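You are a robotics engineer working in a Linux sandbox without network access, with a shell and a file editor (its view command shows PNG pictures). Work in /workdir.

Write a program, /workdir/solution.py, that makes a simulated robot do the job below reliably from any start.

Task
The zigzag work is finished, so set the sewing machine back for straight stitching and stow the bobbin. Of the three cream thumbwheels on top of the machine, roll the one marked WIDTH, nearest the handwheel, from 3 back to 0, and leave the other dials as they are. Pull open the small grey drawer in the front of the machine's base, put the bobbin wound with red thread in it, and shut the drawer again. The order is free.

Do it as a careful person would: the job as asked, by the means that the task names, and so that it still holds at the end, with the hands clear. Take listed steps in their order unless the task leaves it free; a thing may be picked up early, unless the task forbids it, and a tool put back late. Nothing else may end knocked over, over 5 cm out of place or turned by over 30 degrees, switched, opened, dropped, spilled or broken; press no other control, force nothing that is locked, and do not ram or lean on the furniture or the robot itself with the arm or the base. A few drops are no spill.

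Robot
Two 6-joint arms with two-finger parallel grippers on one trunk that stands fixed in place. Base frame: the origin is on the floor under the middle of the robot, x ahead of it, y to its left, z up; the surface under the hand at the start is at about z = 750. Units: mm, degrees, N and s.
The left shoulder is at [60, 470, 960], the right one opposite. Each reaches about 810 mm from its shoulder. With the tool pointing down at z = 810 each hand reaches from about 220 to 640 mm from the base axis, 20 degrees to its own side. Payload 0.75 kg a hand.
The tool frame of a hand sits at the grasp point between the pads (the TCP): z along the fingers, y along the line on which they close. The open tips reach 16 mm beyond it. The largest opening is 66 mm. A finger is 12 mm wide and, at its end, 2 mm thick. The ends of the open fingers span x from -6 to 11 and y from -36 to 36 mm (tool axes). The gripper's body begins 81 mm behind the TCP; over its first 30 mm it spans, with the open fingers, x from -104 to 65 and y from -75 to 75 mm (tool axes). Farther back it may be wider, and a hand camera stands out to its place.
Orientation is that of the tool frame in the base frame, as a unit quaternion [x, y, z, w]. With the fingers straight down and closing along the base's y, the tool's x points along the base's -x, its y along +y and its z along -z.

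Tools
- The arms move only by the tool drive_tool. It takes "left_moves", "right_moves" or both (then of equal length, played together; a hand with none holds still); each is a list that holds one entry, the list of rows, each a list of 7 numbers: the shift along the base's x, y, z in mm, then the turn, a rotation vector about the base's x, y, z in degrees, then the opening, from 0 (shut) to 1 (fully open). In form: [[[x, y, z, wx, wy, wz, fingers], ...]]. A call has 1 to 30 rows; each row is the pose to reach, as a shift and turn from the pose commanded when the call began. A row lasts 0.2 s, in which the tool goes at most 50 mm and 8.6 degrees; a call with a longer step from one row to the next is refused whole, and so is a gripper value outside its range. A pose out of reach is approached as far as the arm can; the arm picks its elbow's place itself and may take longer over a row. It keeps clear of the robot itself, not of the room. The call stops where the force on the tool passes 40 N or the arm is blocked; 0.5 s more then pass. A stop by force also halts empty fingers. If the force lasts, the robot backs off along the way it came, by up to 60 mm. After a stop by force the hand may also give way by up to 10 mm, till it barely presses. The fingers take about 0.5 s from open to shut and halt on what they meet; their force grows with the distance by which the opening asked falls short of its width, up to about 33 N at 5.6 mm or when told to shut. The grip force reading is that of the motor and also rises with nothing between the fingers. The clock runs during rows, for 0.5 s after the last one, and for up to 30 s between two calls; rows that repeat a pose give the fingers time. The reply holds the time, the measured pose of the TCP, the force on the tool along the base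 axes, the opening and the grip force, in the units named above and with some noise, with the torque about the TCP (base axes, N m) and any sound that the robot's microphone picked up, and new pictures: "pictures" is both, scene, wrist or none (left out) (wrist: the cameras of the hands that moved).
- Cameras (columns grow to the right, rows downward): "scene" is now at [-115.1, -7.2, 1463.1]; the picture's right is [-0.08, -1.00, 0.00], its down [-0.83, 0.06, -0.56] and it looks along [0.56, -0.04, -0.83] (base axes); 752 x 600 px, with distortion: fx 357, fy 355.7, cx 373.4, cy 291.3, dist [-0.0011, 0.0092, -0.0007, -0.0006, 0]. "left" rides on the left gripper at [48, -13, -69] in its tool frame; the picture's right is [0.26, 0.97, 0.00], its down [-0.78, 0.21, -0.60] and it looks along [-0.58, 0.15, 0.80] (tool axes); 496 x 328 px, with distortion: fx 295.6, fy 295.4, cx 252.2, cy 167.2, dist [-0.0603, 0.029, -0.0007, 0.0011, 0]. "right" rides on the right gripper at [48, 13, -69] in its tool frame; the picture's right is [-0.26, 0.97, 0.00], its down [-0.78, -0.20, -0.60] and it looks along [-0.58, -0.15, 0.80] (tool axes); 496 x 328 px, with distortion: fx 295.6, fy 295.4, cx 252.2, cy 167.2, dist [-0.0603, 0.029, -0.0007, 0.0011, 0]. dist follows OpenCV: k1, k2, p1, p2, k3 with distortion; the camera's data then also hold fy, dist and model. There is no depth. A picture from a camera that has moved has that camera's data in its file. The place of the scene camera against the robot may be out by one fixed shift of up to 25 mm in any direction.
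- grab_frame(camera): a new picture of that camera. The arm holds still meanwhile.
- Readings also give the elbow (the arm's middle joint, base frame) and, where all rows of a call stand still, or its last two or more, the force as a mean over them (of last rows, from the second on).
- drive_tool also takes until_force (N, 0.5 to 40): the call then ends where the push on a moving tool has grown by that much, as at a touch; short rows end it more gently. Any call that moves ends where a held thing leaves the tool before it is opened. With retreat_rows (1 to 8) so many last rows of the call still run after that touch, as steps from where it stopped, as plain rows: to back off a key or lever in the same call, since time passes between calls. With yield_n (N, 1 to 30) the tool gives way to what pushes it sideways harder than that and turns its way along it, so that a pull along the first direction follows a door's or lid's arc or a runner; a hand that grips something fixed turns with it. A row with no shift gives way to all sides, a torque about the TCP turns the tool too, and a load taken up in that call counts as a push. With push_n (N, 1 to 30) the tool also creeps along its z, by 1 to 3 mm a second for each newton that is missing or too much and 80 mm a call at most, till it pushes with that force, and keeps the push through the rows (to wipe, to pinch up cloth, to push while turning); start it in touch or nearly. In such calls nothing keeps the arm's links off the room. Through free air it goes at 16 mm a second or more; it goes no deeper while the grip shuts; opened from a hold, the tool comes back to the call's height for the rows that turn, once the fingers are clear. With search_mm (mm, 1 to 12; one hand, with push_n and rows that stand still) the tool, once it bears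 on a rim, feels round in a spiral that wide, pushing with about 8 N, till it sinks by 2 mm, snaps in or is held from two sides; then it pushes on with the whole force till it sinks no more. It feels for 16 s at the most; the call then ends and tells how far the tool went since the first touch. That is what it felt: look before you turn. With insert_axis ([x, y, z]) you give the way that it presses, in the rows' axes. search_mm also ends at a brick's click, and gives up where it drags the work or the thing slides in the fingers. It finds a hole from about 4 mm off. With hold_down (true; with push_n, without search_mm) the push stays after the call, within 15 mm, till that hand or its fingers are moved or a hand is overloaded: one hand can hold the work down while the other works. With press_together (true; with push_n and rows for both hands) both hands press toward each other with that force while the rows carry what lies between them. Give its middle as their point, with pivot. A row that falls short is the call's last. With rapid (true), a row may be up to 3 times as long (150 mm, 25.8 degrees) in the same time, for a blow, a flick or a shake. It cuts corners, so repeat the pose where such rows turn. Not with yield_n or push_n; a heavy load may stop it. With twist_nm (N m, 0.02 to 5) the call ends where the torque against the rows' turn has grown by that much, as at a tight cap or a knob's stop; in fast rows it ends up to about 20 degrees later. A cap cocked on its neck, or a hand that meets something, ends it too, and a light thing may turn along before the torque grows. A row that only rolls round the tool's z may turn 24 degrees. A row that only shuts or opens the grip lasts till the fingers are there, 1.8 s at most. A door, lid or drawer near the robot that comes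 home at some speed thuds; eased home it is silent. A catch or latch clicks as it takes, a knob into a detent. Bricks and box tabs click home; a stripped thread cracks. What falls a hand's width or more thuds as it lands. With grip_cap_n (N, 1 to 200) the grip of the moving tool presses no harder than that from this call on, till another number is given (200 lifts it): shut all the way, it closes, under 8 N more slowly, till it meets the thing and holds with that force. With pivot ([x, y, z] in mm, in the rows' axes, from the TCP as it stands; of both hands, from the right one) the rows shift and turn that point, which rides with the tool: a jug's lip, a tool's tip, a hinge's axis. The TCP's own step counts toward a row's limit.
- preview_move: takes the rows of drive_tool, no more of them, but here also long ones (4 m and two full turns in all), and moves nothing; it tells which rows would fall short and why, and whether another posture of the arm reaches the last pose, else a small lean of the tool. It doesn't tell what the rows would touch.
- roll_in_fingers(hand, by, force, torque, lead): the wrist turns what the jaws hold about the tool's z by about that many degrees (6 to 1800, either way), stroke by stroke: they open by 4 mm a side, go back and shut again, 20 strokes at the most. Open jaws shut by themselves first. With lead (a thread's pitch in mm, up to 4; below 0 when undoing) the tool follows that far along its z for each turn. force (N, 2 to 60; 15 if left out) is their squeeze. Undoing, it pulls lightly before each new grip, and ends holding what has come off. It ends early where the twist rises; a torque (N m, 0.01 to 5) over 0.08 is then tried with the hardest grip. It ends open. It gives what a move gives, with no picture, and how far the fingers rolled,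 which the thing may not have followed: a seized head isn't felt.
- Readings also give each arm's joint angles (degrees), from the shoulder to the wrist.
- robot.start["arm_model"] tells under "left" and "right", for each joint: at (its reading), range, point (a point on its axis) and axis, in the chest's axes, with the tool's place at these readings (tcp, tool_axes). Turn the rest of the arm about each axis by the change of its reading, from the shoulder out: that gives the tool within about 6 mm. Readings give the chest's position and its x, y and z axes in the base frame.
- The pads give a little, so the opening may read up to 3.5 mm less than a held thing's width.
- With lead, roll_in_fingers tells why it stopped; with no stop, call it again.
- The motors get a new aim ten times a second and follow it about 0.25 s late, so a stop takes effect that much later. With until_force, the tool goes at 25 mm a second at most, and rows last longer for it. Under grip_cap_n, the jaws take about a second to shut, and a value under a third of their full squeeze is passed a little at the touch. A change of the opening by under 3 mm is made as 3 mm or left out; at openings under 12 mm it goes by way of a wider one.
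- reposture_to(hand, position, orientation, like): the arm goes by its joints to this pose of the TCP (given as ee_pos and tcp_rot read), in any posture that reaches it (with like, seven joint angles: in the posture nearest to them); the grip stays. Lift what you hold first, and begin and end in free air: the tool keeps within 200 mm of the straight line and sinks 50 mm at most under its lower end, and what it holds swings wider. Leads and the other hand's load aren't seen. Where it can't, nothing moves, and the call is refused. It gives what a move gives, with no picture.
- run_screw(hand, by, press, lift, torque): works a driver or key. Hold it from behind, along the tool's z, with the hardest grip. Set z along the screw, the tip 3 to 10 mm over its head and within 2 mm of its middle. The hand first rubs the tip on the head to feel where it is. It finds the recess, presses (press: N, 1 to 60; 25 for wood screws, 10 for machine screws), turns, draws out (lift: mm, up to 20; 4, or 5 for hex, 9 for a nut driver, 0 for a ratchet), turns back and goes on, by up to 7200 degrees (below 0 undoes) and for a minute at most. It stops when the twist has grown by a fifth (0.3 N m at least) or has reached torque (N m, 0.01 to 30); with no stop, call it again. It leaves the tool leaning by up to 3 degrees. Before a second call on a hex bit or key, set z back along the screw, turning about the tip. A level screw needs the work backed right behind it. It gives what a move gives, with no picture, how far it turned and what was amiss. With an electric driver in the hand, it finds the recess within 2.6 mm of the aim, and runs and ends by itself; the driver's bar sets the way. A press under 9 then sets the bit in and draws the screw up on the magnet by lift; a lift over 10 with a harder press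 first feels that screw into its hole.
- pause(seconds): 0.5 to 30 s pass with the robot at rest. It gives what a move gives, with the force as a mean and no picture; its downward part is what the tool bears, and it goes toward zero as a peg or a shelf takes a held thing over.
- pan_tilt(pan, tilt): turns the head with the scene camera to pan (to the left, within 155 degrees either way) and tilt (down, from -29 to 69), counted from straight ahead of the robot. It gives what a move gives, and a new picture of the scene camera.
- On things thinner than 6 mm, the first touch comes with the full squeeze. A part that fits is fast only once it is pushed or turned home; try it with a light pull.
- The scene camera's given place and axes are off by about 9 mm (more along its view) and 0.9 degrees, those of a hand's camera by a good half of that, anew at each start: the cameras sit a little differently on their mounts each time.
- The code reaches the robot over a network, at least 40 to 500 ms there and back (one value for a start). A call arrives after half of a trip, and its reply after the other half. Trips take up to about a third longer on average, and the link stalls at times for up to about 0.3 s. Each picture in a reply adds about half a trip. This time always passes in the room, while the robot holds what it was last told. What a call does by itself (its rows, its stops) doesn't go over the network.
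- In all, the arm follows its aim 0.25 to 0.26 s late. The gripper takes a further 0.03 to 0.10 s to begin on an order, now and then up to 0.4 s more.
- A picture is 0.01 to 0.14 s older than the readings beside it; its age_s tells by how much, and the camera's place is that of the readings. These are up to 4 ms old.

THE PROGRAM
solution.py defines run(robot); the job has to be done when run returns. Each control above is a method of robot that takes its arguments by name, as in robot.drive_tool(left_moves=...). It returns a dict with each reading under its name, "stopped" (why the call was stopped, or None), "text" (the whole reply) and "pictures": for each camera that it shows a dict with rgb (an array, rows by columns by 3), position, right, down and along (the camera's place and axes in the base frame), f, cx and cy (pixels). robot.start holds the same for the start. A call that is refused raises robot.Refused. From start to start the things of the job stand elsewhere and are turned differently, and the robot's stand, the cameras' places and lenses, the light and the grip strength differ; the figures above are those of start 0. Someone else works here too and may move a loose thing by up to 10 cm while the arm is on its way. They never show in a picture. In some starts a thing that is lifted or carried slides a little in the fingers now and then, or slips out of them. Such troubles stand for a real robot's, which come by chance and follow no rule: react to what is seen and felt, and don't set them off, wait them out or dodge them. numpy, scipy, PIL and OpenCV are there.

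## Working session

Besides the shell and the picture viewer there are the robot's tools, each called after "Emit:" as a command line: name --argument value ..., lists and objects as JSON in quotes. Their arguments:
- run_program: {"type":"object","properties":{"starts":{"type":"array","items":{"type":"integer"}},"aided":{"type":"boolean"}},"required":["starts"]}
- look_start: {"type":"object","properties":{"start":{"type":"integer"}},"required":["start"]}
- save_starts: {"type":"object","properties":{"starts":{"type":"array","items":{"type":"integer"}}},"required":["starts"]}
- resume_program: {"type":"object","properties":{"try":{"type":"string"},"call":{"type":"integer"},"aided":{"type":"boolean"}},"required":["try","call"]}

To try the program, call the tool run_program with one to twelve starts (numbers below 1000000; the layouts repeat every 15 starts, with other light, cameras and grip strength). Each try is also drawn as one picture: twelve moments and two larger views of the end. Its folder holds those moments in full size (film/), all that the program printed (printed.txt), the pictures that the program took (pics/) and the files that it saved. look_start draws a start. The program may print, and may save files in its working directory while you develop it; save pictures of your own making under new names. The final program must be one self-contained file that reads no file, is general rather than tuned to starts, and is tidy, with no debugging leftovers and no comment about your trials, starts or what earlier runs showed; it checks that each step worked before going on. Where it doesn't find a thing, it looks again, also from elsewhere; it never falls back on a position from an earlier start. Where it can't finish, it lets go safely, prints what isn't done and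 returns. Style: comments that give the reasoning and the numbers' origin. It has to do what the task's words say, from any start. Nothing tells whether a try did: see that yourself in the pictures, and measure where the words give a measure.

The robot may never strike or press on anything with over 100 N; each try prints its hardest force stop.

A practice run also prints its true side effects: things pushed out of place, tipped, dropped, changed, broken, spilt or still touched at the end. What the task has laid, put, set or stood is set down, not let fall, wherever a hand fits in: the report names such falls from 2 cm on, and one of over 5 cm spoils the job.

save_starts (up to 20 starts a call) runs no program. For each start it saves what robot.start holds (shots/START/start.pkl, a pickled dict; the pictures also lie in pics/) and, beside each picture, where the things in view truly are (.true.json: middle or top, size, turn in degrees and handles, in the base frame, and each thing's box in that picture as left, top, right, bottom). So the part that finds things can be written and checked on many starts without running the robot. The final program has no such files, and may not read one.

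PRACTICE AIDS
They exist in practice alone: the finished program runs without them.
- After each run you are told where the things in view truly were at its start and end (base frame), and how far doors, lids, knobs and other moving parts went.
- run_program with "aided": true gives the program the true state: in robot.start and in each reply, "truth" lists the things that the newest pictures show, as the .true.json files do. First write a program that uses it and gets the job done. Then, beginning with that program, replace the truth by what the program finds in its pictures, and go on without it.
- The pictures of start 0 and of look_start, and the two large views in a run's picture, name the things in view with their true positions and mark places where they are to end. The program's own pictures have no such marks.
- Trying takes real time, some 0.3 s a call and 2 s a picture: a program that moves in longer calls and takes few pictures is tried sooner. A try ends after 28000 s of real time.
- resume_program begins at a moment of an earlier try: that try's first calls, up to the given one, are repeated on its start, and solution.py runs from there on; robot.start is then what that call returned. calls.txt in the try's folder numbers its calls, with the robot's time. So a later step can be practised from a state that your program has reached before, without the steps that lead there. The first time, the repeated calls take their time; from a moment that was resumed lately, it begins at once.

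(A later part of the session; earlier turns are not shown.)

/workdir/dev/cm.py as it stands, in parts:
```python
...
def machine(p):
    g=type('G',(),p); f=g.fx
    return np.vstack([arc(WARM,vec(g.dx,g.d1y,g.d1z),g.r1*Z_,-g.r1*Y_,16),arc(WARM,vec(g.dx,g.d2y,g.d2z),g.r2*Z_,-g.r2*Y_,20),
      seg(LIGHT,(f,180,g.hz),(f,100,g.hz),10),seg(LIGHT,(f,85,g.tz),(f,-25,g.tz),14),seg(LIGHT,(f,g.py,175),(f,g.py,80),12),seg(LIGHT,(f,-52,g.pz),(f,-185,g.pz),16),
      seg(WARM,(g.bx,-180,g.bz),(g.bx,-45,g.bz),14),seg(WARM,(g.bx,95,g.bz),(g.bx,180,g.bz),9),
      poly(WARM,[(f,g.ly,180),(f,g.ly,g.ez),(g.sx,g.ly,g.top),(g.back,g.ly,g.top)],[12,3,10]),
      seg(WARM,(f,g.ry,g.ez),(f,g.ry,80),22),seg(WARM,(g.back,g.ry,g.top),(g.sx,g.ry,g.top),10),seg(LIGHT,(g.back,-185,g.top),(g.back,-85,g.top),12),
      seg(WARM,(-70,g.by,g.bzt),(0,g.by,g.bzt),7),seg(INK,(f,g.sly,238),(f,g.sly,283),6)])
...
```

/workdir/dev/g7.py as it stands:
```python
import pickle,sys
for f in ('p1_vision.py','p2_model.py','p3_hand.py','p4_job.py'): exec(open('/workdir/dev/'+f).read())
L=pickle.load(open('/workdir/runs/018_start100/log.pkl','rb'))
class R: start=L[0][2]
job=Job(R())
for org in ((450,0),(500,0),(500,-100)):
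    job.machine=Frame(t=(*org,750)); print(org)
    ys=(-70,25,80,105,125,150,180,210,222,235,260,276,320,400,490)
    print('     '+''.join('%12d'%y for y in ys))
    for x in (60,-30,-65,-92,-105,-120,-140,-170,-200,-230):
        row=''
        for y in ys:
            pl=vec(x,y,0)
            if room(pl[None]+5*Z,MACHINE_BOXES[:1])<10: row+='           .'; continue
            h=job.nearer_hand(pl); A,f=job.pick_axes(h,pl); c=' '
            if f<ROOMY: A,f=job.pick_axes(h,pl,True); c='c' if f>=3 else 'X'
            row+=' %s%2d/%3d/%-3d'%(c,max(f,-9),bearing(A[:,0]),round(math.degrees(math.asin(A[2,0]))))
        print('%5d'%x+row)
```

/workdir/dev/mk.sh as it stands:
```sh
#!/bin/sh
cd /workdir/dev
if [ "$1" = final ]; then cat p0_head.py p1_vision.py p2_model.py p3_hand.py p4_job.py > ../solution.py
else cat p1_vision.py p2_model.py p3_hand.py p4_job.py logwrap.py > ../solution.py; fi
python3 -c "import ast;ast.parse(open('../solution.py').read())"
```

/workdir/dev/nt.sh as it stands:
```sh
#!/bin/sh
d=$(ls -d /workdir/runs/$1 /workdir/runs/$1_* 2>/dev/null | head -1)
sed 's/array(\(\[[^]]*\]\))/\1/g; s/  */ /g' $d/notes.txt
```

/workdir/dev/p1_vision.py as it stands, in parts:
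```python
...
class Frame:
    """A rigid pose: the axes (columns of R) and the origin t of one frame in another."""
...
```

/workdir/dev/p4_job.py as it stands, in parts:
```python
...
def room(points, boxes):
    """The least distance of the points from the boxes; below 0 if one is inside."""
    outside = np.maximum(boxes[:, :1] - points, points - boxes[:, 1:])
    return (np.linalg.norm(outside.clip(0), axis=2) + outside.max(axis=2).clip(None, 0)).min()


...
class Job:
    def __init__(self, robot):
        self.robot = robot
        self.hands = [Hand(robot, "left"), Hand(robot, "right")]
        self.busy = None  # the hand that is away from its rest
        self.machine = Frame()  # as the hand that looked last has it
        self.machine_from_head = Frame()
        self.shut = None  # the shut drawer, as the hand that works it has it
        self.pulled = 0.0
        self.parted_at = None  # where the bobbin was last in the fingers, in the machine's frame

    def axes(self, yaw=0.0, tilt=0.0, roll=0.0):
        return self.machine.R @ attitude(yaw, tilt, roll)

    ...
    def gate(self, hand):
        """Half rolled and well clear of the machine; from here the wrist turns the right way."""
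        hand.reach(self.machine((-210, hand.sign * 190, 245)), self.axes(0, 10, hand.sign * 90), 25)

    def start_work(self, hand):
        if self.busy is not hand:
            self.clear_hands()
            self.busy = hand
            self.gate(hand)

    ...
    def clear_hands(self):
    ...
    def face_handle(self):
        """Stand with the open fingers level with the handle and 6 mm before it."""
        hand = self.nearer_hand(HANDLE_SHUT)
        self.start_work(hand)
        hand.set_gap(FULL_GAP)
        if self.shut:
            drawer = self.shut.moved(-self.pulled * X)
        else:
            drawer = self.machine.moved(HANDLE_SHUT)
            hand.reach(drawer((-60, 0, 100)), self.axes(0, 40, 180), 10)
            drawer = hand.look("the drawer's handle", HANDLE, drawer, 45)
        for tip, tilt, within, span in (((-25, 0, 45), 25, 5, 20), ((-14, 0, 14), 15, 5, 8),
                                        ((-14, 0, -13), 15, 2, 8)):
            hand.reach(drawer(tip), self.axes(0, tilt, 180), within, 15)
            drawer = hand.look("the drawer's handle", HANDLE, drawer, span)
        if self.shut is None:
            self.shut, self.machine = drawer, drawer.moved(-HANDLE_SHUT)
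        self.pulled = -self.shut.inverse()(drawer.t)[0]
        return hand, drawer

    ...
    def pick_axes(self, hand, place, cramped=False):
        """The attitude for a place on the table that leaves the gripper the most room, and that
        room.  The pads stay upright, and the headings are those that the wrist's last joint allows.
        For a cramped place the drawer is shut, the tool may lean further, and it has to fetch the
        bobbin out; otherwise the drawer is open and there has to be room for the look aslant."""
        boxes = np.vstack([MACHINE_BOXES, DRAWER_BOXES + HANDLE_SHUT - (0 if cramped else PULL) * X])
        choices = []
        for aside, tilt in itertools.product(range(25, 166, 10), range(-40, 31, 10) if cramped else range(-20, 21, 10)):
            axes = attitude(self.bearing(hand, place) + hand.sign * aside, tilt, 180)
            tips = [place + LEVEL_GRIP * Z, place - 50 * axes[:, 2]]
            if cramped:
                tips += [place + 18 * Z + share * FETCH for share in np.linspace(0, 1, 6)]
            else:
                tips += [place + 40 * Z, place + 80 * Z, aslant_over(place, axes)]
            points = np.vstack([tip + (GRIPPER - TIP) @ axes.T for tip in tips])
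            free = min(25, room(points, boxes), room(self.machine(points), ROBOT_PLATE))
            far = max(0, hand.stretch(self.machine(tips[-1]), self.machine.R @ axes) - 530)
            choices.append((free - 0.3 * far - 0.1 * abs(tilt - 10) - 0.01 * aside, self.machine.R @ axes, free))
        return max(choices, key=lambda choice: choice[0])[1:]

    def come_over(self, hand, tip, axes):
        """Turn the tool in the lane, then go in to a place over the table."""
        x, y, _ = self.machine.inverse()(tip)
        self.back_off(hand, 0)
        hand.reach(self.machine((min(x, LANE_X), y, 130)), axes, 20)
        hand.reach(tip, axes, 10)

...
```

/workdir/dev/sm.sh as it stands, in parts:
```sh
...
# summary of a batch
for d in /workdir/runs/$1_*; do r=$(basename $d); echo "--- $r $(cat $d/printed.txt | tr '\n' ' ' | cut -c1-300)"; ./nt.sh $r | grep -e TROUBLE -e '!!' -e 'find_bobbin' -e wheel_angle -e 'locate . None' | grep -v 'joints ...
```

View /workdir/v/a.png

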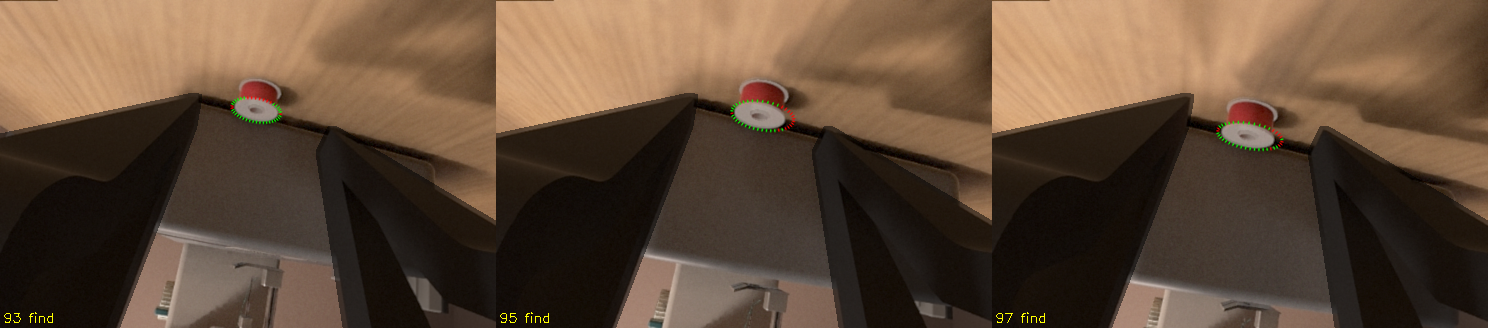

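```bash
cd /workdir/dev && python3 - <<'E'
s=open('p4_job.py').read()
def rep(a,b):
    global s
    assert s.count(a)==1,(s.count(a),a); s=s.replace(a,b)
rep('''        self.machine = Frame()  # as''','''        self.rolled = 0  # to which side it has rolled on its way out
        self.machine = Frame()  # as''')
rep('self.axes(0, 10, hand.sign * 90), 25)','self.axes(0, 10, self.rolled * 90), 25)')
rep('''    def start_work(self, hand):
        if self.busy is not hand:
            self.clear_hands()
            self.busy = hand
''','''    def start_work(self, hand, rolled=None):
        if self.busy is not hand or rolled:
            self.clear_hands()
            self.busy, self.rolled = hand, rolled or hand.sign
''')
rep('''        room.  The pads stay upright, and the headings are those that the wrist's last joint allows.
        For a cramped place the drawer is shut, the tool may lean further, and it has to fetch the
        bobbin out; otherwise the drawer is open and there has to be room for the look aslant."""
''','''        room.  The pads stay upright; leaning back by over 20 degrees, the camera sees too flatly.
        At a cramped place the drawer is shut, the wrist may roll to either side, and the bobbin is
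        fetched out.  Otherwise the drawer is open, the wrist stays on the side that it needs there,
        and there has to be room for the look aslant."""
''')
rep("range(25, 166, 10), range(-40, 31, 10) if cramped else range(-20, 21, 10)","range(25, 336 if cramped else 166, 10), range(-20, 31, 10)")
rep('''        self.start_work(hand)
        self.come_over(hand, self.machine(place) - 50''','''        self.start_work(hand, np.sign(np.cross(self.machine(place) - hand.shoulder, axes[:, 0])[2]))
        self.come_over(hand, self.machine(place) - 50''')
open('p4_job.py','w').write(s)
E
sed -i 's/for org in ((450,0),(500,0),(500,-100))/for org in ((450,0),(500,0))/' g7.py; time python3 g7.py
```

```text
(450, 0)
              -70          25          80         105         125         150         180         210         222         235         260         276         320         400         490
   60           .           .           .           .           .           .           . c 7/-95/20  c19/-93/20  c25/-92/20   18/139/-20  25/121/0    25/  6/10   25/ 16/10   25/ 27/10 
  -30           .           .           .           .           .           .           . c 8/-90/20  c20/-89/20  c24/-88/20   12/ 34/-20  25/ 36/-20  25/  2/10   25/ 13/10   25/ 28/10 
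  -65           .           .           .           .           .           .           . c 9/-83/20  c19/-92/20  c25/-90/20   20/ 42/-20  24/ 64/0    25/  0/10   25/ 12/10   25/ 28/10 
  -92 X-8/ 18/30  X-5/-11/20  c 3/ -7/20  X 2/ -5/20  c 5/ -4/20  c 6/ -2/20  c 6/ -9/10  c17/-66/10  c25/-64/20   13/126/-20  25/ 69/-10  25/ 11/20   25/ -1/10   25/ 11/10   25/ 28/10 
 -105 X-6/ 19/30  X-3/-12/10  c 7/-18/20  c16/ -7/20  c18/ -5/20  c18/ -3/20  c20/  0/20  c19/  2/20  c25/-66/20   17/ 75/-20  25/ 68/-10  24/ 10/10   25/ -2/10   25/ 11/10   25/ 29/10 
 -120 X 2/ 20/20  c 8/ -3/10  c15/-10/10  c17/ -8/10  c17/ -6/10  c17/ -4/10  c17/-22/10   13/101/-20  18/ 92/-20  24/ 83/-20  25/ 87/0    25/ 29/10   25/ 35/10   25/ 30/10   25/ 29/10 
 -140 c10/ 33/10  c15/-35/10  c14/-32/10  c13/-30/10  c14/ 50/10  c18/ 42/10   13/ 55/20   23/108/-20  25/100/-20  25/101/-10  25/ 54/10   25/ 57/10   25/ 54/10   25/ 49/10   25/ 49/10 
 -170  16/-93/-20 c25/-38/0   c25/-35/0    13/ 96/-20  20/107/0    25/ 89/0    25/ 92/0    25/ 95/0    25/ 46/0    25/108/10   25/ -8/0    25/-16/0    25/ -9/0    25/ 97/10   25/100/10 
 -200 c25/  9/0   c25/-11/0   c25/ -9/0   c25/ -7/0   c25/-16/0    23/ 25/-10  25/-11/0    25/ -8/0    25/ -7/0    25/-16/0    25/-12/0    25/-10/0    25/-13/0    25/  4/0    25/ 31/-10
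 -230  14/ -6/-10 c25/ -5/-20 c25/ -2/-20 c25/ -1/-20  12/  9/-10  18/  1/-10  16/  3/-10  18/-13/-20  23/  7/-20  23/  9/-20  25/  2/-20  25/ -5/-20  25/  1/-20  25/  1/-20 c25/162/30 
(500, 0)
              -70          25          80         105         125         150         180         210         222         235         260         276         320         400         490
   60           .           .           .           .           .           .           . c 8/-92/20  c20/-91/20  c25/-90/20   17/132/-20  25/133/-10  25/118/10   25/ 37/10   25/ 37/10 
  -30           .           .           .           .           .           .           . c 7/-87/20  c19/-86/20  c24/-94/20  c25/-132/20   25/ 29/-20  25/  4/10   25/ 15/10   25/ 27/10 
  -65           .           .           .           .           .           .           . c 8/-89/20  c21/-88/20  c25/-87/20   22/ 45/-20  24/ 57/0    25/  3/10   25/ 14/10   25/ 28/10 
  -92 X-8/ 23/30  X-4/ 13/20  X 1/ -3/20  c 3/-11/30  c 7/  0/30  c 6/  2/20  c 7/ -4/20  c19/-61/20  c25/-60/20   13/ 70/-20  25/ 53/-20  24/ 15/20   25/  1/10   25/ 13/10   25/ 28/10 
 -105 X-6/ 25/30  X-2/ -8/10  c 9/-24/30  c16/-12/30  c18/  0/20  c20/  1/20  c19/ -5/20  c24/-12/20   13/ 88/-20  20/ 79/-20  25/ 82/0    25/ 14/10   25/  0/10   25/ 13/10   25/ 28/10 
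 -120 X 1/ 26/30  c10/  0/10  c21/-25/30  c25/ -3/20  c25/ -2/20  c25/  0/20  c25/ -7/20  c25/-14/20   18/ 37/30   25/ 88/-20  25/ 21/20   25/ 13/10   25/  0/10   25/ 12/10   25/ 28/10 
 -140 c23/ 18/20  c25/-11/20  c25/-27/20  c25/-25/20  c25/-24/20   12/118/-20  14/ 60/20   23/114/-20  24/ 45/20   25/ 36/20   25/ 19/10   25/ 12/10   25/ -1/10   25/ 11/10   25/ 28/10 
 -170  21/-109/-20 c25/-33/10  c25/-30/10   15/111/-10  25/113/0    25/ 85/0    25/ 67/10   25/ 51/10   25/ 42/10   25/ 33/10   25/ 37/10   25/ 29/10   25/ 35/10   25/ 30/10   25/ 29/10 
 -200  24/-105/-10 c25/-36/0   c25/ 56/10   18/108/-20  25/109/-10  25/101/10   25/ 64/10   25/ 57/10   25/ 59/10   25/ 60/10   25/ 63/10   25/ 56/10   25/ 62/10   25/ 58/10   25/ 59/10 
 -230  25/-52/-10 c25/-29/0    13/ 73/-20  20/ 64/-10  25/ 56/-10  25/-11/0    25/-29/0    25/-26/0    25/-24/0    25/-23/0    25/-20/0    25/-17/0    25/-10/0    25/  6/0    25/120/10 
real	0m14.643s
user	0m14.146s
sys	0m0.257s
```

```bash
cd /workdir/dev && cat > plan.py <<'E'
PLAN = {(399,322): ([('move',-40,216),('move',-102,140)], {}),
        (435,315): ([('move',30,225),('move',-98,200)], {}),
        (391,367): ([('slip',-150,-95,70)], {}),
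        (453,279): ([('slip',-215,20,75),('slip',-157,145,70)], {})}
E
./mk.sh; cat plan.py faults.py >> ../solution.py; python3 -c "import ast;ast.parse(open('../solution.py').read())"
```

```text
(no output)
```

Emit:
run_program --starts '[0,1,14,23]' --aided true

```text
start 0: the program ran to its end; ended at 528 s after 220 calls; force stops 0; side effects: none; picture: runs/020_start0/film.png
truly, at the start (base frame, mm): stitch width dial middle [409.0, -93.0, 1020.0], turned to 43.8 degrees (shut 0.0, open 88.0); accessory drawer middle [416.0, 25.0, 778.0], slid to 0.0 (shut 0.0, open 95.0); bobbin middle [399.0, 322.0, 756.0], turned 144.0 degrees; handwheel middle [454.0, -203.0, 987.0], turned to -0.0 degrees (shut 0.0, open 360.0); sewing pedal middle [399.0, -400.0, 787.0], turned to -0.0 degrees (shut 0.0, open 12.0); winder spindle middle [444.0, -112.0, 1054.0], turned to 0.0 degrees (shut 0.0, open 360.0); thread tension dial middle [408.0, 105.0, 1020.0], turned to 41.1 degrees (shut 0.0, open 110.0); foot control middle [400.0, -400.0, 763.0], turned -90.0 degrees; stitch length dial middle [381.0, -90.0, 984.0], turned to 100.0 degrees (shut 0.0, open 200.0); power switch middle [435.0, -196.0, 855.0], slid to -0.0 (shut 0.0, open 9.0); stitch selector dial middle [381.0, -121.0, 904.0], turned to 60.0 degrees (shut 0.0, open 180.0); felt pen middle [239.0, 650.0, 756.0], turned -90.0 degrees
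truly, at the end (base frame, mm): stitch width dial middle [409.0, -93.0, 1020.0], turned to -0.0 degrees (shut 0.0, open 88.0); accessory drawer middle [416.0, 25.0, 778.0], slid to -0.0 (shut 0.0, open 95.0); handwheel middle [455.0, -203.0, 987.0], turned to 0.0 degrees (shut 0.0, open 360.0); sewing pedal middle [399.0, -400.0, 787.0], turned to -0.0 degrees (shut 0.0, open 12.0); winder spindle middle [444.0, -113.0, 1054.0], turned to -0.0 degrees (shut 0.0, open 360.0); thread tension dial middle [408.0, 105.0, 1020.0], turned to 41.1 degrees (shut 0.0, open 110.0); foot control middle [400.0, -400.0, 763.0], turned -90.0 degrees; stitch length dial middle [381.0, -90.0, 984.0], turned to 100.0 degrees (shut 0.0, open 200.0); power switch middle [436.0, -196.0, 855.0], slid to -0.0 (shut 0.0, open 9.0); stitch selector dial middle [381.0, -121.0, 904.0], turned to 60.0 degrees (shut 0.0, open 180.0); felt pen middle [239.0, 650.0, 756.0], turned -90.0 degrees
truly, parts that move: stitch width dial turns from 0 (shut) to 88 (open) degrees: 43.8 at the start, 0 to 43.8 on the way, -0 at the end; accessory drawer slides from 0 (shut) to 95 (open) mm: 0 at the start, 0 to 91.1 on the way, -0 at the end; handwheel turns from 0 (shut) to 360 (open) degrees: -0 at the start, -0 to -0 on the way, 0 at the end; sewing pedal turns from 0 (shut) to 12 (open) degrees: -0 at the start, -0 to -0 on the way, -0 at the end; winder spindle turns from 0 (shut) to 360 (open) degrees: 0 at the start, 0 to 0 on the way, -0 at the end; thread tension dial turns from 0 (shut) to 110 (open) degrees: 41.1 at the start, 41.1 to 41.1 on the way, 41.1 at the end; stitch length dial turns from 0 (shut) to 200 (open) degrees: 100 at the start, 100 to 100 on the way, 100 at the end; power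 switch slides from 0 (shut) to 9 (open) mm: -0 at the start, -0 to -0 on the way, -0 at the end

start 1: the program ran to its end; ended at 608 s after 241 calls; force stops 0; side effects: none; picture: runs/020_start1/film.png
truly, at the start (base frame, mm): stitch width dial middle [459.0, -93.0, 1020.0], turned to 43.8 degrees (shut 0.0, open 88.0); accessory drawer middle [466.0, 25.0, 778.0], slid to 0.0 (shut 0.0, open 95.0); bobbin middle [435.0, 315.0, 756.0], turned 24.0 degrees; handwheel middle [504.0, -203.0, 987.0], turned to -0.0 degrees (shut 0.0, open 360.0); sewing pedal middle [449.0, -400.0, 787.0], turned to -0.0 degrees (shut 0.0, open 12.0); winder spindle middle [494.0, -112.0, 1054.0], turned to 0.0 degrees (shut 0.0, open 360.0); thread tension dial middle [458.0, 105.0, 1020.0], turned to 41.1 degrees (shut 0.0, open 110.0); foot control middle [450.0, -400.0, 763.0], turned -90.0 degrees; stitch length dial middle [431.0, -90.0, 984.0], turned to 100.0 degrees (shut 0.0, open 200.0); felt pen middle [289.0, 650.0, 756.0], turned -90.0 degrees; pen cap middle [228.0, 650.0, 757.0], turned -90.0 degrees; stitch selector dial middle [431.0, -121.0, 904.0], turned to 60.0 degrees (shut 0.0, open 180.0)
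truly, at the end (base frame, mm): stitch width dial middle [459.0, -92.0, 1020.0], turned to -0.0 degrees (shut 0.0, open 88.0); accessory drawer middle [466.0, 25.0, 778.0], slid to -0.0 (shut 0.0, open 95.0); bobbin middle [397.0, 200.0, 760.0], turned 75.0 degrees; handwheel middle [504.0, -202.0, 987.0], turned to -0.0 degrees (shut 0.0, open 360.0); sewing pedal middle [449.0, -400.0, 787.0], turned to -0.0 degrees (shut 0.0, open 12.0); winder spindle middle [494.0, -112.0, 1054.0], turned to 0.0 degrees (shut 0.0, open 360.0); thread tension dial middle [458.0, 105.0, 1020.0], turned to 41.1 degrees (shut 0.0, open 110.0); foot control middle [450.0, -400.0, 763.0], turned -90.0 degrees; stitch length dial middle [431.0, -90.0, 984.0], turned to 100.0 degrees (shut 0.0, open 200.0); felt pen middle [289.0, 650.0, 756.0], turned -90.0 degrees; pen cap middle [228.0, 650.0, 757.0], turned -90.0 degrees
truly, parts that move: stitch width dial turns from 0 (shut) to 88 (open) degrees: 43.8 at the start, 0 to 43.8 on the way, -0 at the end; accessory drawer slides from 0 (shut) to 95 (open) mm: 0 at the start, 0 to 88.1 on the way, -0 at the end; handwheel turns from 0 (shut) to 360 (open) degrees: -0 at the start, -0 to -0 on the way, -0 at the end; sewing pedal turns from 0 (shut) to 12 (open) degrees: -0 at the start, -0 to -0 on the way, -0 at the end; winder spindle turns from 0 (shut) to 360 (open) degrees: 0 at the start, 0 to 0 on the way, 0 at the end; thread tension dial turns from 0 (shut) to 110 (open) degrees: 41.1 at the start, 41.1 to 41.1 on the way, 41.1 at the end; stitch length dial turns from 0 (shut) to 200 (open) degrees: 100 at the start, 100 to 100 on the way, 100 at the end; stitch selector dial turns from 0 (shut) to 180 (open) degrees: 60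 at the start, 60 to 60 on the way, 60 at the end
Not done: the red bobbin is not in the drawer: the red bobbin is not to be seen

start 14: the program ran to its end; ended at 722 s after 314 calls; force stops 0; side effects: none; picture: runs/020_start14/film.png
truly, at the start (base frame, mm): stitch width dial middle [409.0, -43.0, 1020.0], turned to 43.8 degrees (shut 0.0, open 88.0); accessory drawer middle [416.0, 75.0, 778.0], slid to 0.0 (shut 0.0, open 95.0); bobbin middle [391.0, 367.0, 756.0], turned -128.0 degrees; thread take-up lever middle [391.0, 201.0, 1022.0], slid to 0.0 (shut 0.0, open 34.0); thread tension dial middle [408.0, 155.0, 1020.0], turned to 41.1 degrees (shut 0.0, open 110.0); needle position dial middle [408.0, 68.0, 1020.0], turned to 24.0 degrees (shut 0.0, open 48.0); spool cap middle [478.0, 48.0, 1042.0], turned -91.0 degrees; carrying handle middle [491.0, 58.0, 1040.0], turned to -0.0 degrees (shut 0.0, open 90.0); spool pin middle [478.0, 27.0, 1042.0], turned to -0.0 degrees (shut 0.0, open 80.0); thread spool middle [478.0, 16.0, 1041.0], turned -180.0 degrees; winder spindle middle [444.0, -62.0, 1054.0], turned to 0.0 degrees (shut 0.0, open 360.0); stitch length dial middle [381.0, -40.0, 984.0], turned to 100.0 degrees (shut 0.0, open 200.0); reverse lever middle [382.0, -23.0, 910.0], slid to -0.0 (shut 0.0, open 20.0); sewing machine middle [450.0, 50.0, 902.0], turned -90.0 degrees; presser foot middle [450.0, 191.0, 855.0], slid to 8.0 (shut 0.0, open 9.0); handwheel middle [454.0, -153.0, 987.0], turned to -0.0 degrees (shut 0.0, open 360.0)
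truly, at the end (base frame, mm): stitch width dial middle [409.0, -43.0, 1020.0], turned to -0.0 degrees (shut 0.0, open 88.0); accessory drawer middle [416.0, 75.0, 778.0], slid to -0.0 (shut 0.0, open 95.0); thread tension dial middle [408.0, 155.0, 1020.0], turned to 41.1 degrees (shut 0.0, open 110.0); handwheel middle [455.0, -153.0, 987.0], turned to 0.0 degrees (shut 0.0, open 360.0); sewing pedal middle [399.0, -350.0, 787.0], turned to -0.0 degrees (shut 0.0, open 12.0); foot control middle [400.0, -350.0, 763.0], turned -90.0 degrees; presser foot middle [450.0, 191.0, 855.0], slid to 8.0 (shut 0.0, open 9.0); needle position dial middle [408.0, 68.0, 1020.0], turned to 24.0 degrees (shut 0.0, open 48.0); winder spindle middle [444.0, -62.0, 1054.0], turned to -0.0 degrees (shut 0.0, open 360.0); bobbin cover middle [390.0, 191.0, 822.0], slid to 0.0 (shut 0.0, open 32.0)
truly, parts that move: stitch width dial turns from 0 (shut) to 88 (open) degrees: 43.8 at the start, 0 to 43.8 on the way, -0 at the end; accessory drawer slides from 0 (shut) to 95 (open) mm: 0 at the start, 0 to 89.3 on the way, -0 at the end; thread take-up lever slides from 0 (shut) to 34 (open) mm: 0 at the start, 0 to 0.1 on the way, 0.1 at the end; thread tension dial turns from 0 (shut) to 110 (open) degrees: 41.1 at the start, 41.1 to 41.1 on the way, 41.1 at the end; needle position dial turns from 0 (shut) to 48 (open) degrees: 24 at the start, 24 to 24 on the way, 24 at the end; carrying handle turns from 0 (shut) to 90 (open) degrees: -0 at the start, -0 to -0 on the way, -0 at the end; spool pin turns from 0 (shut) to 80 (open) degrees: -0 at the start, -0 to -0 on the way, -0 at the end; winder spindle turns from 0 (shut) to 360 (open) degrees: 0 at the start, 0 to 0 on the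 way, -0 at the end
Not done: the red bobbin is not in the drawer: the red bobbin is not to be seen

start 23: the program ran to its end; ended at 730 s after 263 calls; force stops 0; side effects: none; picture: runs/020_start23/film.png
truly, at the start (base frame, mm): stitch width dial middle [458.0, -193.0, 1020.0], turned to 43.8 degrees (shut 0.0, open 88.0); accessory drawer middle [466.0, -75.0, 778.0], slid to 0.0 (shut 0.0, open 95.0); bobbin middle [453.0, 279.0, 756.0], turned -11.0 degrees; winder spindle middle [493.0, -212.0, 1054.0], turned to 0.0 degrees (shut 0.0, open 360.0); bobbin winder middle [493.0, -212.0, 1045.0], slid to 0.0 (shut 0.0, open 7.0); stitch length dial middle [431.0, -190.0, 984.0], turned to 100.0 degrees (shut 0.0, open 200.0); needle position dial middle [458.0, -82.0, 1020.0], turned to 24.0 degrees (shut 0.0, open 48.0); thread spool middle [528.0, -134.0, 1041.0], turned -180.0 degrees; spool pin middle [528.0, -123.0, 1042.0], turned to -0.0 degrees (shut 0.0, open 80.0); spool cap middle [528.0, -103.0, 1042.0], turned -91.0 degrees; handwheel middle [504.0, -303.0, 987.0], turned to -0.0 degrees (shut 0.0, open 360.0); carrying handle middle [541.0, -93.0, 1040.0], turned to -0.0 degrees (shut 0.0, open 90.0); reverse lever middle [432.0, -173.0, 910.0], slid to -0.0 (shut 0.0, open 20.0); thread tension dial middle [458.0, 5.0, 1020.0], turned to 41.1 degrees (shut 0.0, open 110.0); stitch selector dial middle [431.0, -221.0, 904.0], turned to 60.0 degrees (shut 0.0, open 180.0); sewing machine middle [500.0, -100.0, 902.0], turned -90.0 degrees
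truly, at the end (base frame, mm): stitch width dial middle [459.0, -192.0, 1020.0], turned to -0.0 degrees (shut 0.0, open 88.0); accessory drawer middle [467.0, -74.0, 778.0], slid to 0.0 (shut 0.0, open 95.0); bobbin middle [487.0, -100.0, 776.0], turned -15.0 degrees; handwheel middle [505.0, -302.0, 987.0], turned to -0.0 degrees (shut 0.0, open 360.0); winder spindle middle [494.0, -212.0, 1054.0], turned to -0.0 degrees (shut 0.0, open 360.0); stitch length dial middle [431.0, -190.0, 984.0], turned to 100.0 degrees (shut 0.0, open 200.0); stitch selector dial middle [431.0, -220.0, 904.0], turned to 60.0 degrees (shut 0.0, open 180.0); sewing pedal middle [449.0, -500.0, 787.0], turned to -0.0 degrees (shut 0.0, open 12.0); reverse lever middle [433.0, -172.0, 910.0], slid to -0.0 (shut 0.0, open 20.0); felt pen middle [289.0, 550.0, 756.0], turned -90.0 degrees; thread spool middle [529.0, -133.0, 1041.0], turned 180.0 degrees; foot control middle [450.0, -500.0, 763.0], turned -90.0 degrees; pen cap middle [228.0, 550.0, 757.0], turned -90.0 degrees; spool pin middle [529.0, -122.0, 1042.0], turned to -0.0 degrees (shut 0.0, open 80.0); needle position dial middle [459.0, -81.0, 1020.0], turned to 24.0 degrees (shut 0.0, open 48.0); spool cap middle [529.0, -102.0, 1042.0], turned -77.0 degrees
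truly, parts that move: stitch width dial turns from 0 (shut) to 88 (open) degrees: 43.8 at the start, 0 to 43.8 on the way, -0 at the end; accessory drawer slides from 0 (shut) to 95 (open) mm: 0 at the start, 0 to 91.7 on the way, 0 at the end; winder spindle turns from 0 (shut) to 360 (open) degrees: 0 at the start, 0 to 0 on the way, -0 at the end; bobbin winder slides from 0 (shut) to 7 (open) mm: 0 at the start, 0 to 0 on the way, 0 at the end; stitch length dial turns from 0 (shut) to 200 (open) degrees: 100 at the start, 100 to 100 on the way, 100 at the end; needle position dial turns from 0 (shut) to 48 (open) degrees: 24 at the start, 24 to 24 on the way, 24 at the end; spool pin turns from 0 (shut) to 80 (open) degrees: -0 at the start, -0 to -0 on the way, -0 at the end; handwheel turns from 0 (shut) to 360 (open) degrees: -0 at the start, -0 to -0 on the way, -0 at the end
```

```bash
cd /workdir/dev && for r in 0 1 14 23; do echo "--- $r"; ./nt.sh 020_start$r | grep -e TROUBLE -e '!!' -e 'find_bobbin' -e FAULT -e 'locate . None' -e pick_axes -e 'gap (0, 15' -e '== fetch' | grep -v -e '(20, 20)' | sed 's/((-20, 50), (220, 600))/head/; s/((68, 0), (40, 52), False)/drawer/; s/(\[[^]]*\], (45, 45), /hand /; s/dial=[-0-9.]* //; s/((-60.*False)/any/' | cut -c1-120 | awk '/FAULT/{n++} n>0' | head -26; done
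```

```text
--- 0
 52 #### FAULT move [-40, 216]
 53 == pick_axes [-40. 216. 0.] {} 19 30 room -15
 53 == pick_axes [-40. 216. 0.] {} -91 20 room 14
 55 !! ['left hand out of reach, approached as far as the arm can: row 5 (row 5: joint 6 at its end (1 is at the shoulde
 56 !! ['left hand out of reach, approached as far as the arm can: row 3 (row 3: joint 6 at its end (1 is at the shoulde
 57 !! ['left hand out of reach, approached as far as the arm can: row 3 (row 3: joint 6 at its end (1 is at the shoulde
 58 !! ['left hand out of reach, approached as far as the arm can: row 3 (row 3: joint 6 at its end (1 is at the shoulde
 59 !! ['left hand out of reach, approached as far as the arm can: row 3 (row 3: joint 6 at its end (1 is at the shoulde
 60 !! ['left hand out of reach, approached as far as the arm can: row 3 (row 3: joint 6 at its end (1 is at the shoulde
 61 !! ['left hand out of reach, approached as far as the arm can: row 3 (row 3: joint 6 at its end (1 is at the shoulde
 62 !! ['left hand out of reach, approached as far as the arm can: row 3 (row 3: joint 6 at its end (1 is at the shoulde
 62 reach TROUBLE the left hand does not get to its place
 62 stow_bobbin TROUBLE the left hand does not get to its place
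 73 find_bobbin None drawer score 0.00 awer=91.1 bob=[416.0, 316.0, 756.0] t0
 76 find_bobbin [-33.8 316.2 0. ] head score 0.36 awer=91.1 bob=[416.0, 316.0, 756.0] t0
 76 == pick_axes [-33.8 316.2 0. ] {} 2 10 room 25
 76 == pick_axes [-33.8 316.2 0. ] {} 2 10 room 25
 80 == pick_axes [-33.8 316.2 0. ] {} 2 10 room 25
 84 find_bobbin [-29.8 313.2 0. ] hand True) score 0.36 awer=91.1 bob=[416.0, 316.0, 756.0] t0
 93 gap (0, 15) 19.1 15.9
 93 #### FAULT move [-102, 140]
 94 == pick_axes [-102. 140. 0.] {} 56 20 room -16
 94 == pick_axes [-102. 140. 0.] {} -4 20 room 16
100 stow_bobbin TROUBLE injected
106 find_bobbin [-110.9 145. 0. ] head score 0.27 awer=91.1 bob=[340.0, 144.0, 756.0] t0
106 == pick_axes [-110.9 145. 0. ] {} 116 -20 room -6
--- 1
 55 #### FAULT move [30, 225]
 56 == pick_axes [ 30. 225. 0.] {} -2 30 room -18
 56 == pick_axes [ 30. 225. 0.] {} -92 20 room 22
 58 !! ['left hand out of reach, approached as far as the arm can: row 6 (row 6: joint 6 at its end (1 is at the shoulde
 59 !! ['left hand out of reach, approached as far as the arm can: row 3 (row 3: joint 6 at its end (1 is at the shoulde
 60 !! ['left hand out of reach, approached as far as the arm can: row 3 (row 3: joint 6 at its end (1 is at the shoulde
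 61 !! ['left hand out of reach, approached as far as the arm can: row 3 (row 3: joint 6 at its end (1 is at the shoulde
 61 reach TROUBLE the left hand does not get to its place
 61 stow_bobbin TROUBLE the left hand does not get to its place
 72 find_bobbin None drawer score 0.00 awer=88.1 bob=[472.0, 333.0, 760.0] t90
 75 find_bobbin None head score 0.04 awer=88.1 bob=[472.0, 333.0, 760.0] t90
 75 find_bobbin [-23.1 334.8 0. ] any score 0.47 awer=88.1 bob=[472.0, 333.0, 760.0] t90
 75 == pick_axes [-23.1 334.8 0. ] {} 8 10 room 25
 75 == pick_axes [-23.1 334.8 0. ] {} 8 10 room 25
 79 == pick_axes [-23.1 334.8 0. ] {} 8 10 room 25
 83 find_bobbin [-24.1 325.1 0. ] hand False) score 1.03 awer=88.1 bob=[472.0, 333.0, 760.0] t90
 92 gap (0, 15) 19.0 15.0
 92 #### FAULT move [-98, 200]
 93 == pick_axes [-98. 200. 0.] {} 97 -20 room -1
 93 == pick_axes [-98. 200. 0.] {} -13 20 room 19
 98 stow_bobbin TROUBLE injected
104 find_bobbin None head score 0.05 awer=88.1 bob=[397.0, 200.0, 760.0] t90
105 find_bobbin None head score 0.05 awer=88.1 bob=[397.0, 200.0, 760.0] t90
106 find_bobbin None head score 0.04 awer=88.1 bob=[397.0, 200.0, 760.0] t90
107 find_bobbin None head score 0.05 awer=88.1 bob=[397.0, 200.0, 760.0] t90
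108 find_bobbin None head score 0.04 awer=88.1 bob=[397.0, 200.0, 760.0] t90
--- 14
 57 #### FAULT slip [-150, -95, 70]
 64 gap (0, 15) 0.0 18.3
 64 stow_bobbin TROUBLE injected
 73 find_bobbin None drawer score 0.00 awer=89.3 bob=[300.0, -51.0, 760.0] t90
 76 find_bobbin None head score 0.04 awer=89.3 bob=[300.0, -51.0, 760.0] t90
 76 find_bobbin [-151. -99.5 0. ] any score 0.73 awer=89.3 bob=[300.0, -51.0, 760.0] t90
 76 == pick_axes [-151. -99.5 0. ] {} -105 -20 room 1
 94 == pick_axes [-151. -99.5 0. ] {'cramped': True} -125 -20 room 11
110 gap (0, 15) 19.1 12.4
116 == fetch_out None pulled -0.1 t 257.5
120 find_bobbin None head score 0.04 awer=-0.0 bob=[294.0, 81.0, 760.0] t90
120 find_bobbin [-155.8 33.8 0. ] any score 0.77 awer=-0.0 bob=[294.0, 81.0, 760.0] t90
120 == pick_axes [-155.8 33.8 0. ] {} -14 10 room -21
120 == pick_axes [-155.8 33.8 0. ] {'cramped': True} 56 10 room 21
131 gap (0, 15) 19.2 13.3
137 == fetch_out None pulled -0.1 t 303.5
142 find_bobbin None head score 0.04 awer=-0.0 bob=[295.0, 211.0, 760.0] t90
142 find_bobbin [-152.9 165.2 0. ] any score 0.77 awer=-0.0 bob=[295.0, 211.0, 760.0] t90
161 == pick_axes [-152.9 165.2 0. ] {} 117 -20 room 25
164 find_bobbin [-150.1 160.1 0. ] hand False) score 1.14 awer=83.4 bob=[295.0, 211.0, 760.0] t90
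173 gap (0, 15) 11.2 14.2
188 find_bobbin None drawer score 0.00 awer=83.4 bob=[386.0, 64.0, 780.0] t90
188 stow_bobbin TROUBLE the bobbin does not show in the drawer
195 find_bobbin None drawer score 0.00 awer=83.4 bob=[386.0, 64.0, 780.0] t90
198 find_bobbin None head score 0.05 awer=83.4 bob=[386.0, 64.0, 780.0] t90
198 find_bobbin [-57.9 16.8 0. ] any score 0.71 awer=83.4 bob=[386.0, 64.0, 780.0] t90
--- 23
 66 #### FAULT slip [-215, 20, 75]
 73 gap (0, 15) 0.0 18.4
 73 stow_bobbin TROUBLE injected
 81 find_bobbin None drawer score 0.00 awer=91.7 bob=[291.0, -124.0, 756.0] t0
 84 find_bobbin None head score 0.04 awer=91.7 bob=[291.0, -124.0, 756.0] t0
 84 find_bobbin None any score 0.05 awer=91.7 bob=[291.0, -124.0, 756.0] t0
 85 find_bobbin None head score 0.08 awer=91.7 bob=[291.0, -124.0, 756.0] t0
 85 find_bobbin None any score 0.09 awer=91.7 bob=[291.0, -124.0, 756.0] t0
 86 find_bobbin None head score 0.06 awer=91.7 bob=[291.0, -124.0, 756.0] t0
 86 find_bobbin None any score 0.08 awer=91.7 bob=[291.0, -124.0, 756.0] t0
 87 find_bobbin None head score 0.07 awer=91.7 bob=[291.0, -124.0, 756.0] t0
 87 find_bobbin None any score 0.08 awer=91.7 bob=[291.0, -124.0, 756.0] t0
 88 find_bobbin None head score 0.07 awer=91.7 bob=[291.0, -124.0, 756.0] t0
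 88 find_bobbin None any score 0.10 awer=91.7 bob=[291.0, -124.0, 756.0] t0
113 find_bobbin None head score 0.07 awer=-0.0 bob=[291.0, -124.0, 756.0] t0
113 find_bobbin None any score 0.07 awer=-0.0 bob=[291.0, -124.0, 756.0] t0
114 find_bobbin None head score 0.09 awer=-0.0 bob=[291.0, -124.0, 756.0] t0
114 find_bobbin None any score 0.09 awer=-0.0 bob=[291.0, -124.0, 756.0] t0
115 find_bobbin None head score 0.05 awer=-0.0 bob=[291.0, -124.0, 756.0] t0
115 find_bobbin None any score 0.06 awer=-0.0 bob=[291.0, -124.0, 756.0] t0
116 find_bobbin None head score 0.06 awer=-0.0 bob=[291.0, -124.0, 756.0] t0
116 find_bobbin None any score 0.06 awer=-0.0 bob=[291.0, -124.0, 756.0] t0
117 find_bobbin None head score 0.07 awer=-0.0 bob=[291.0, -124.0, 756.0] t0
117 find_bobbin None any score 0.08 awer=-0.0 bob=[291.0, -124.0, 756.0] t0
119 find_bobbin None head score 0.04 awer=-0.0 bob=[291.0, -124.0, 756.0] t0
119 find_bobbin None any score 0.00 awer=-0.0 bob=[291.0, -124.0, 756.0] t0
```

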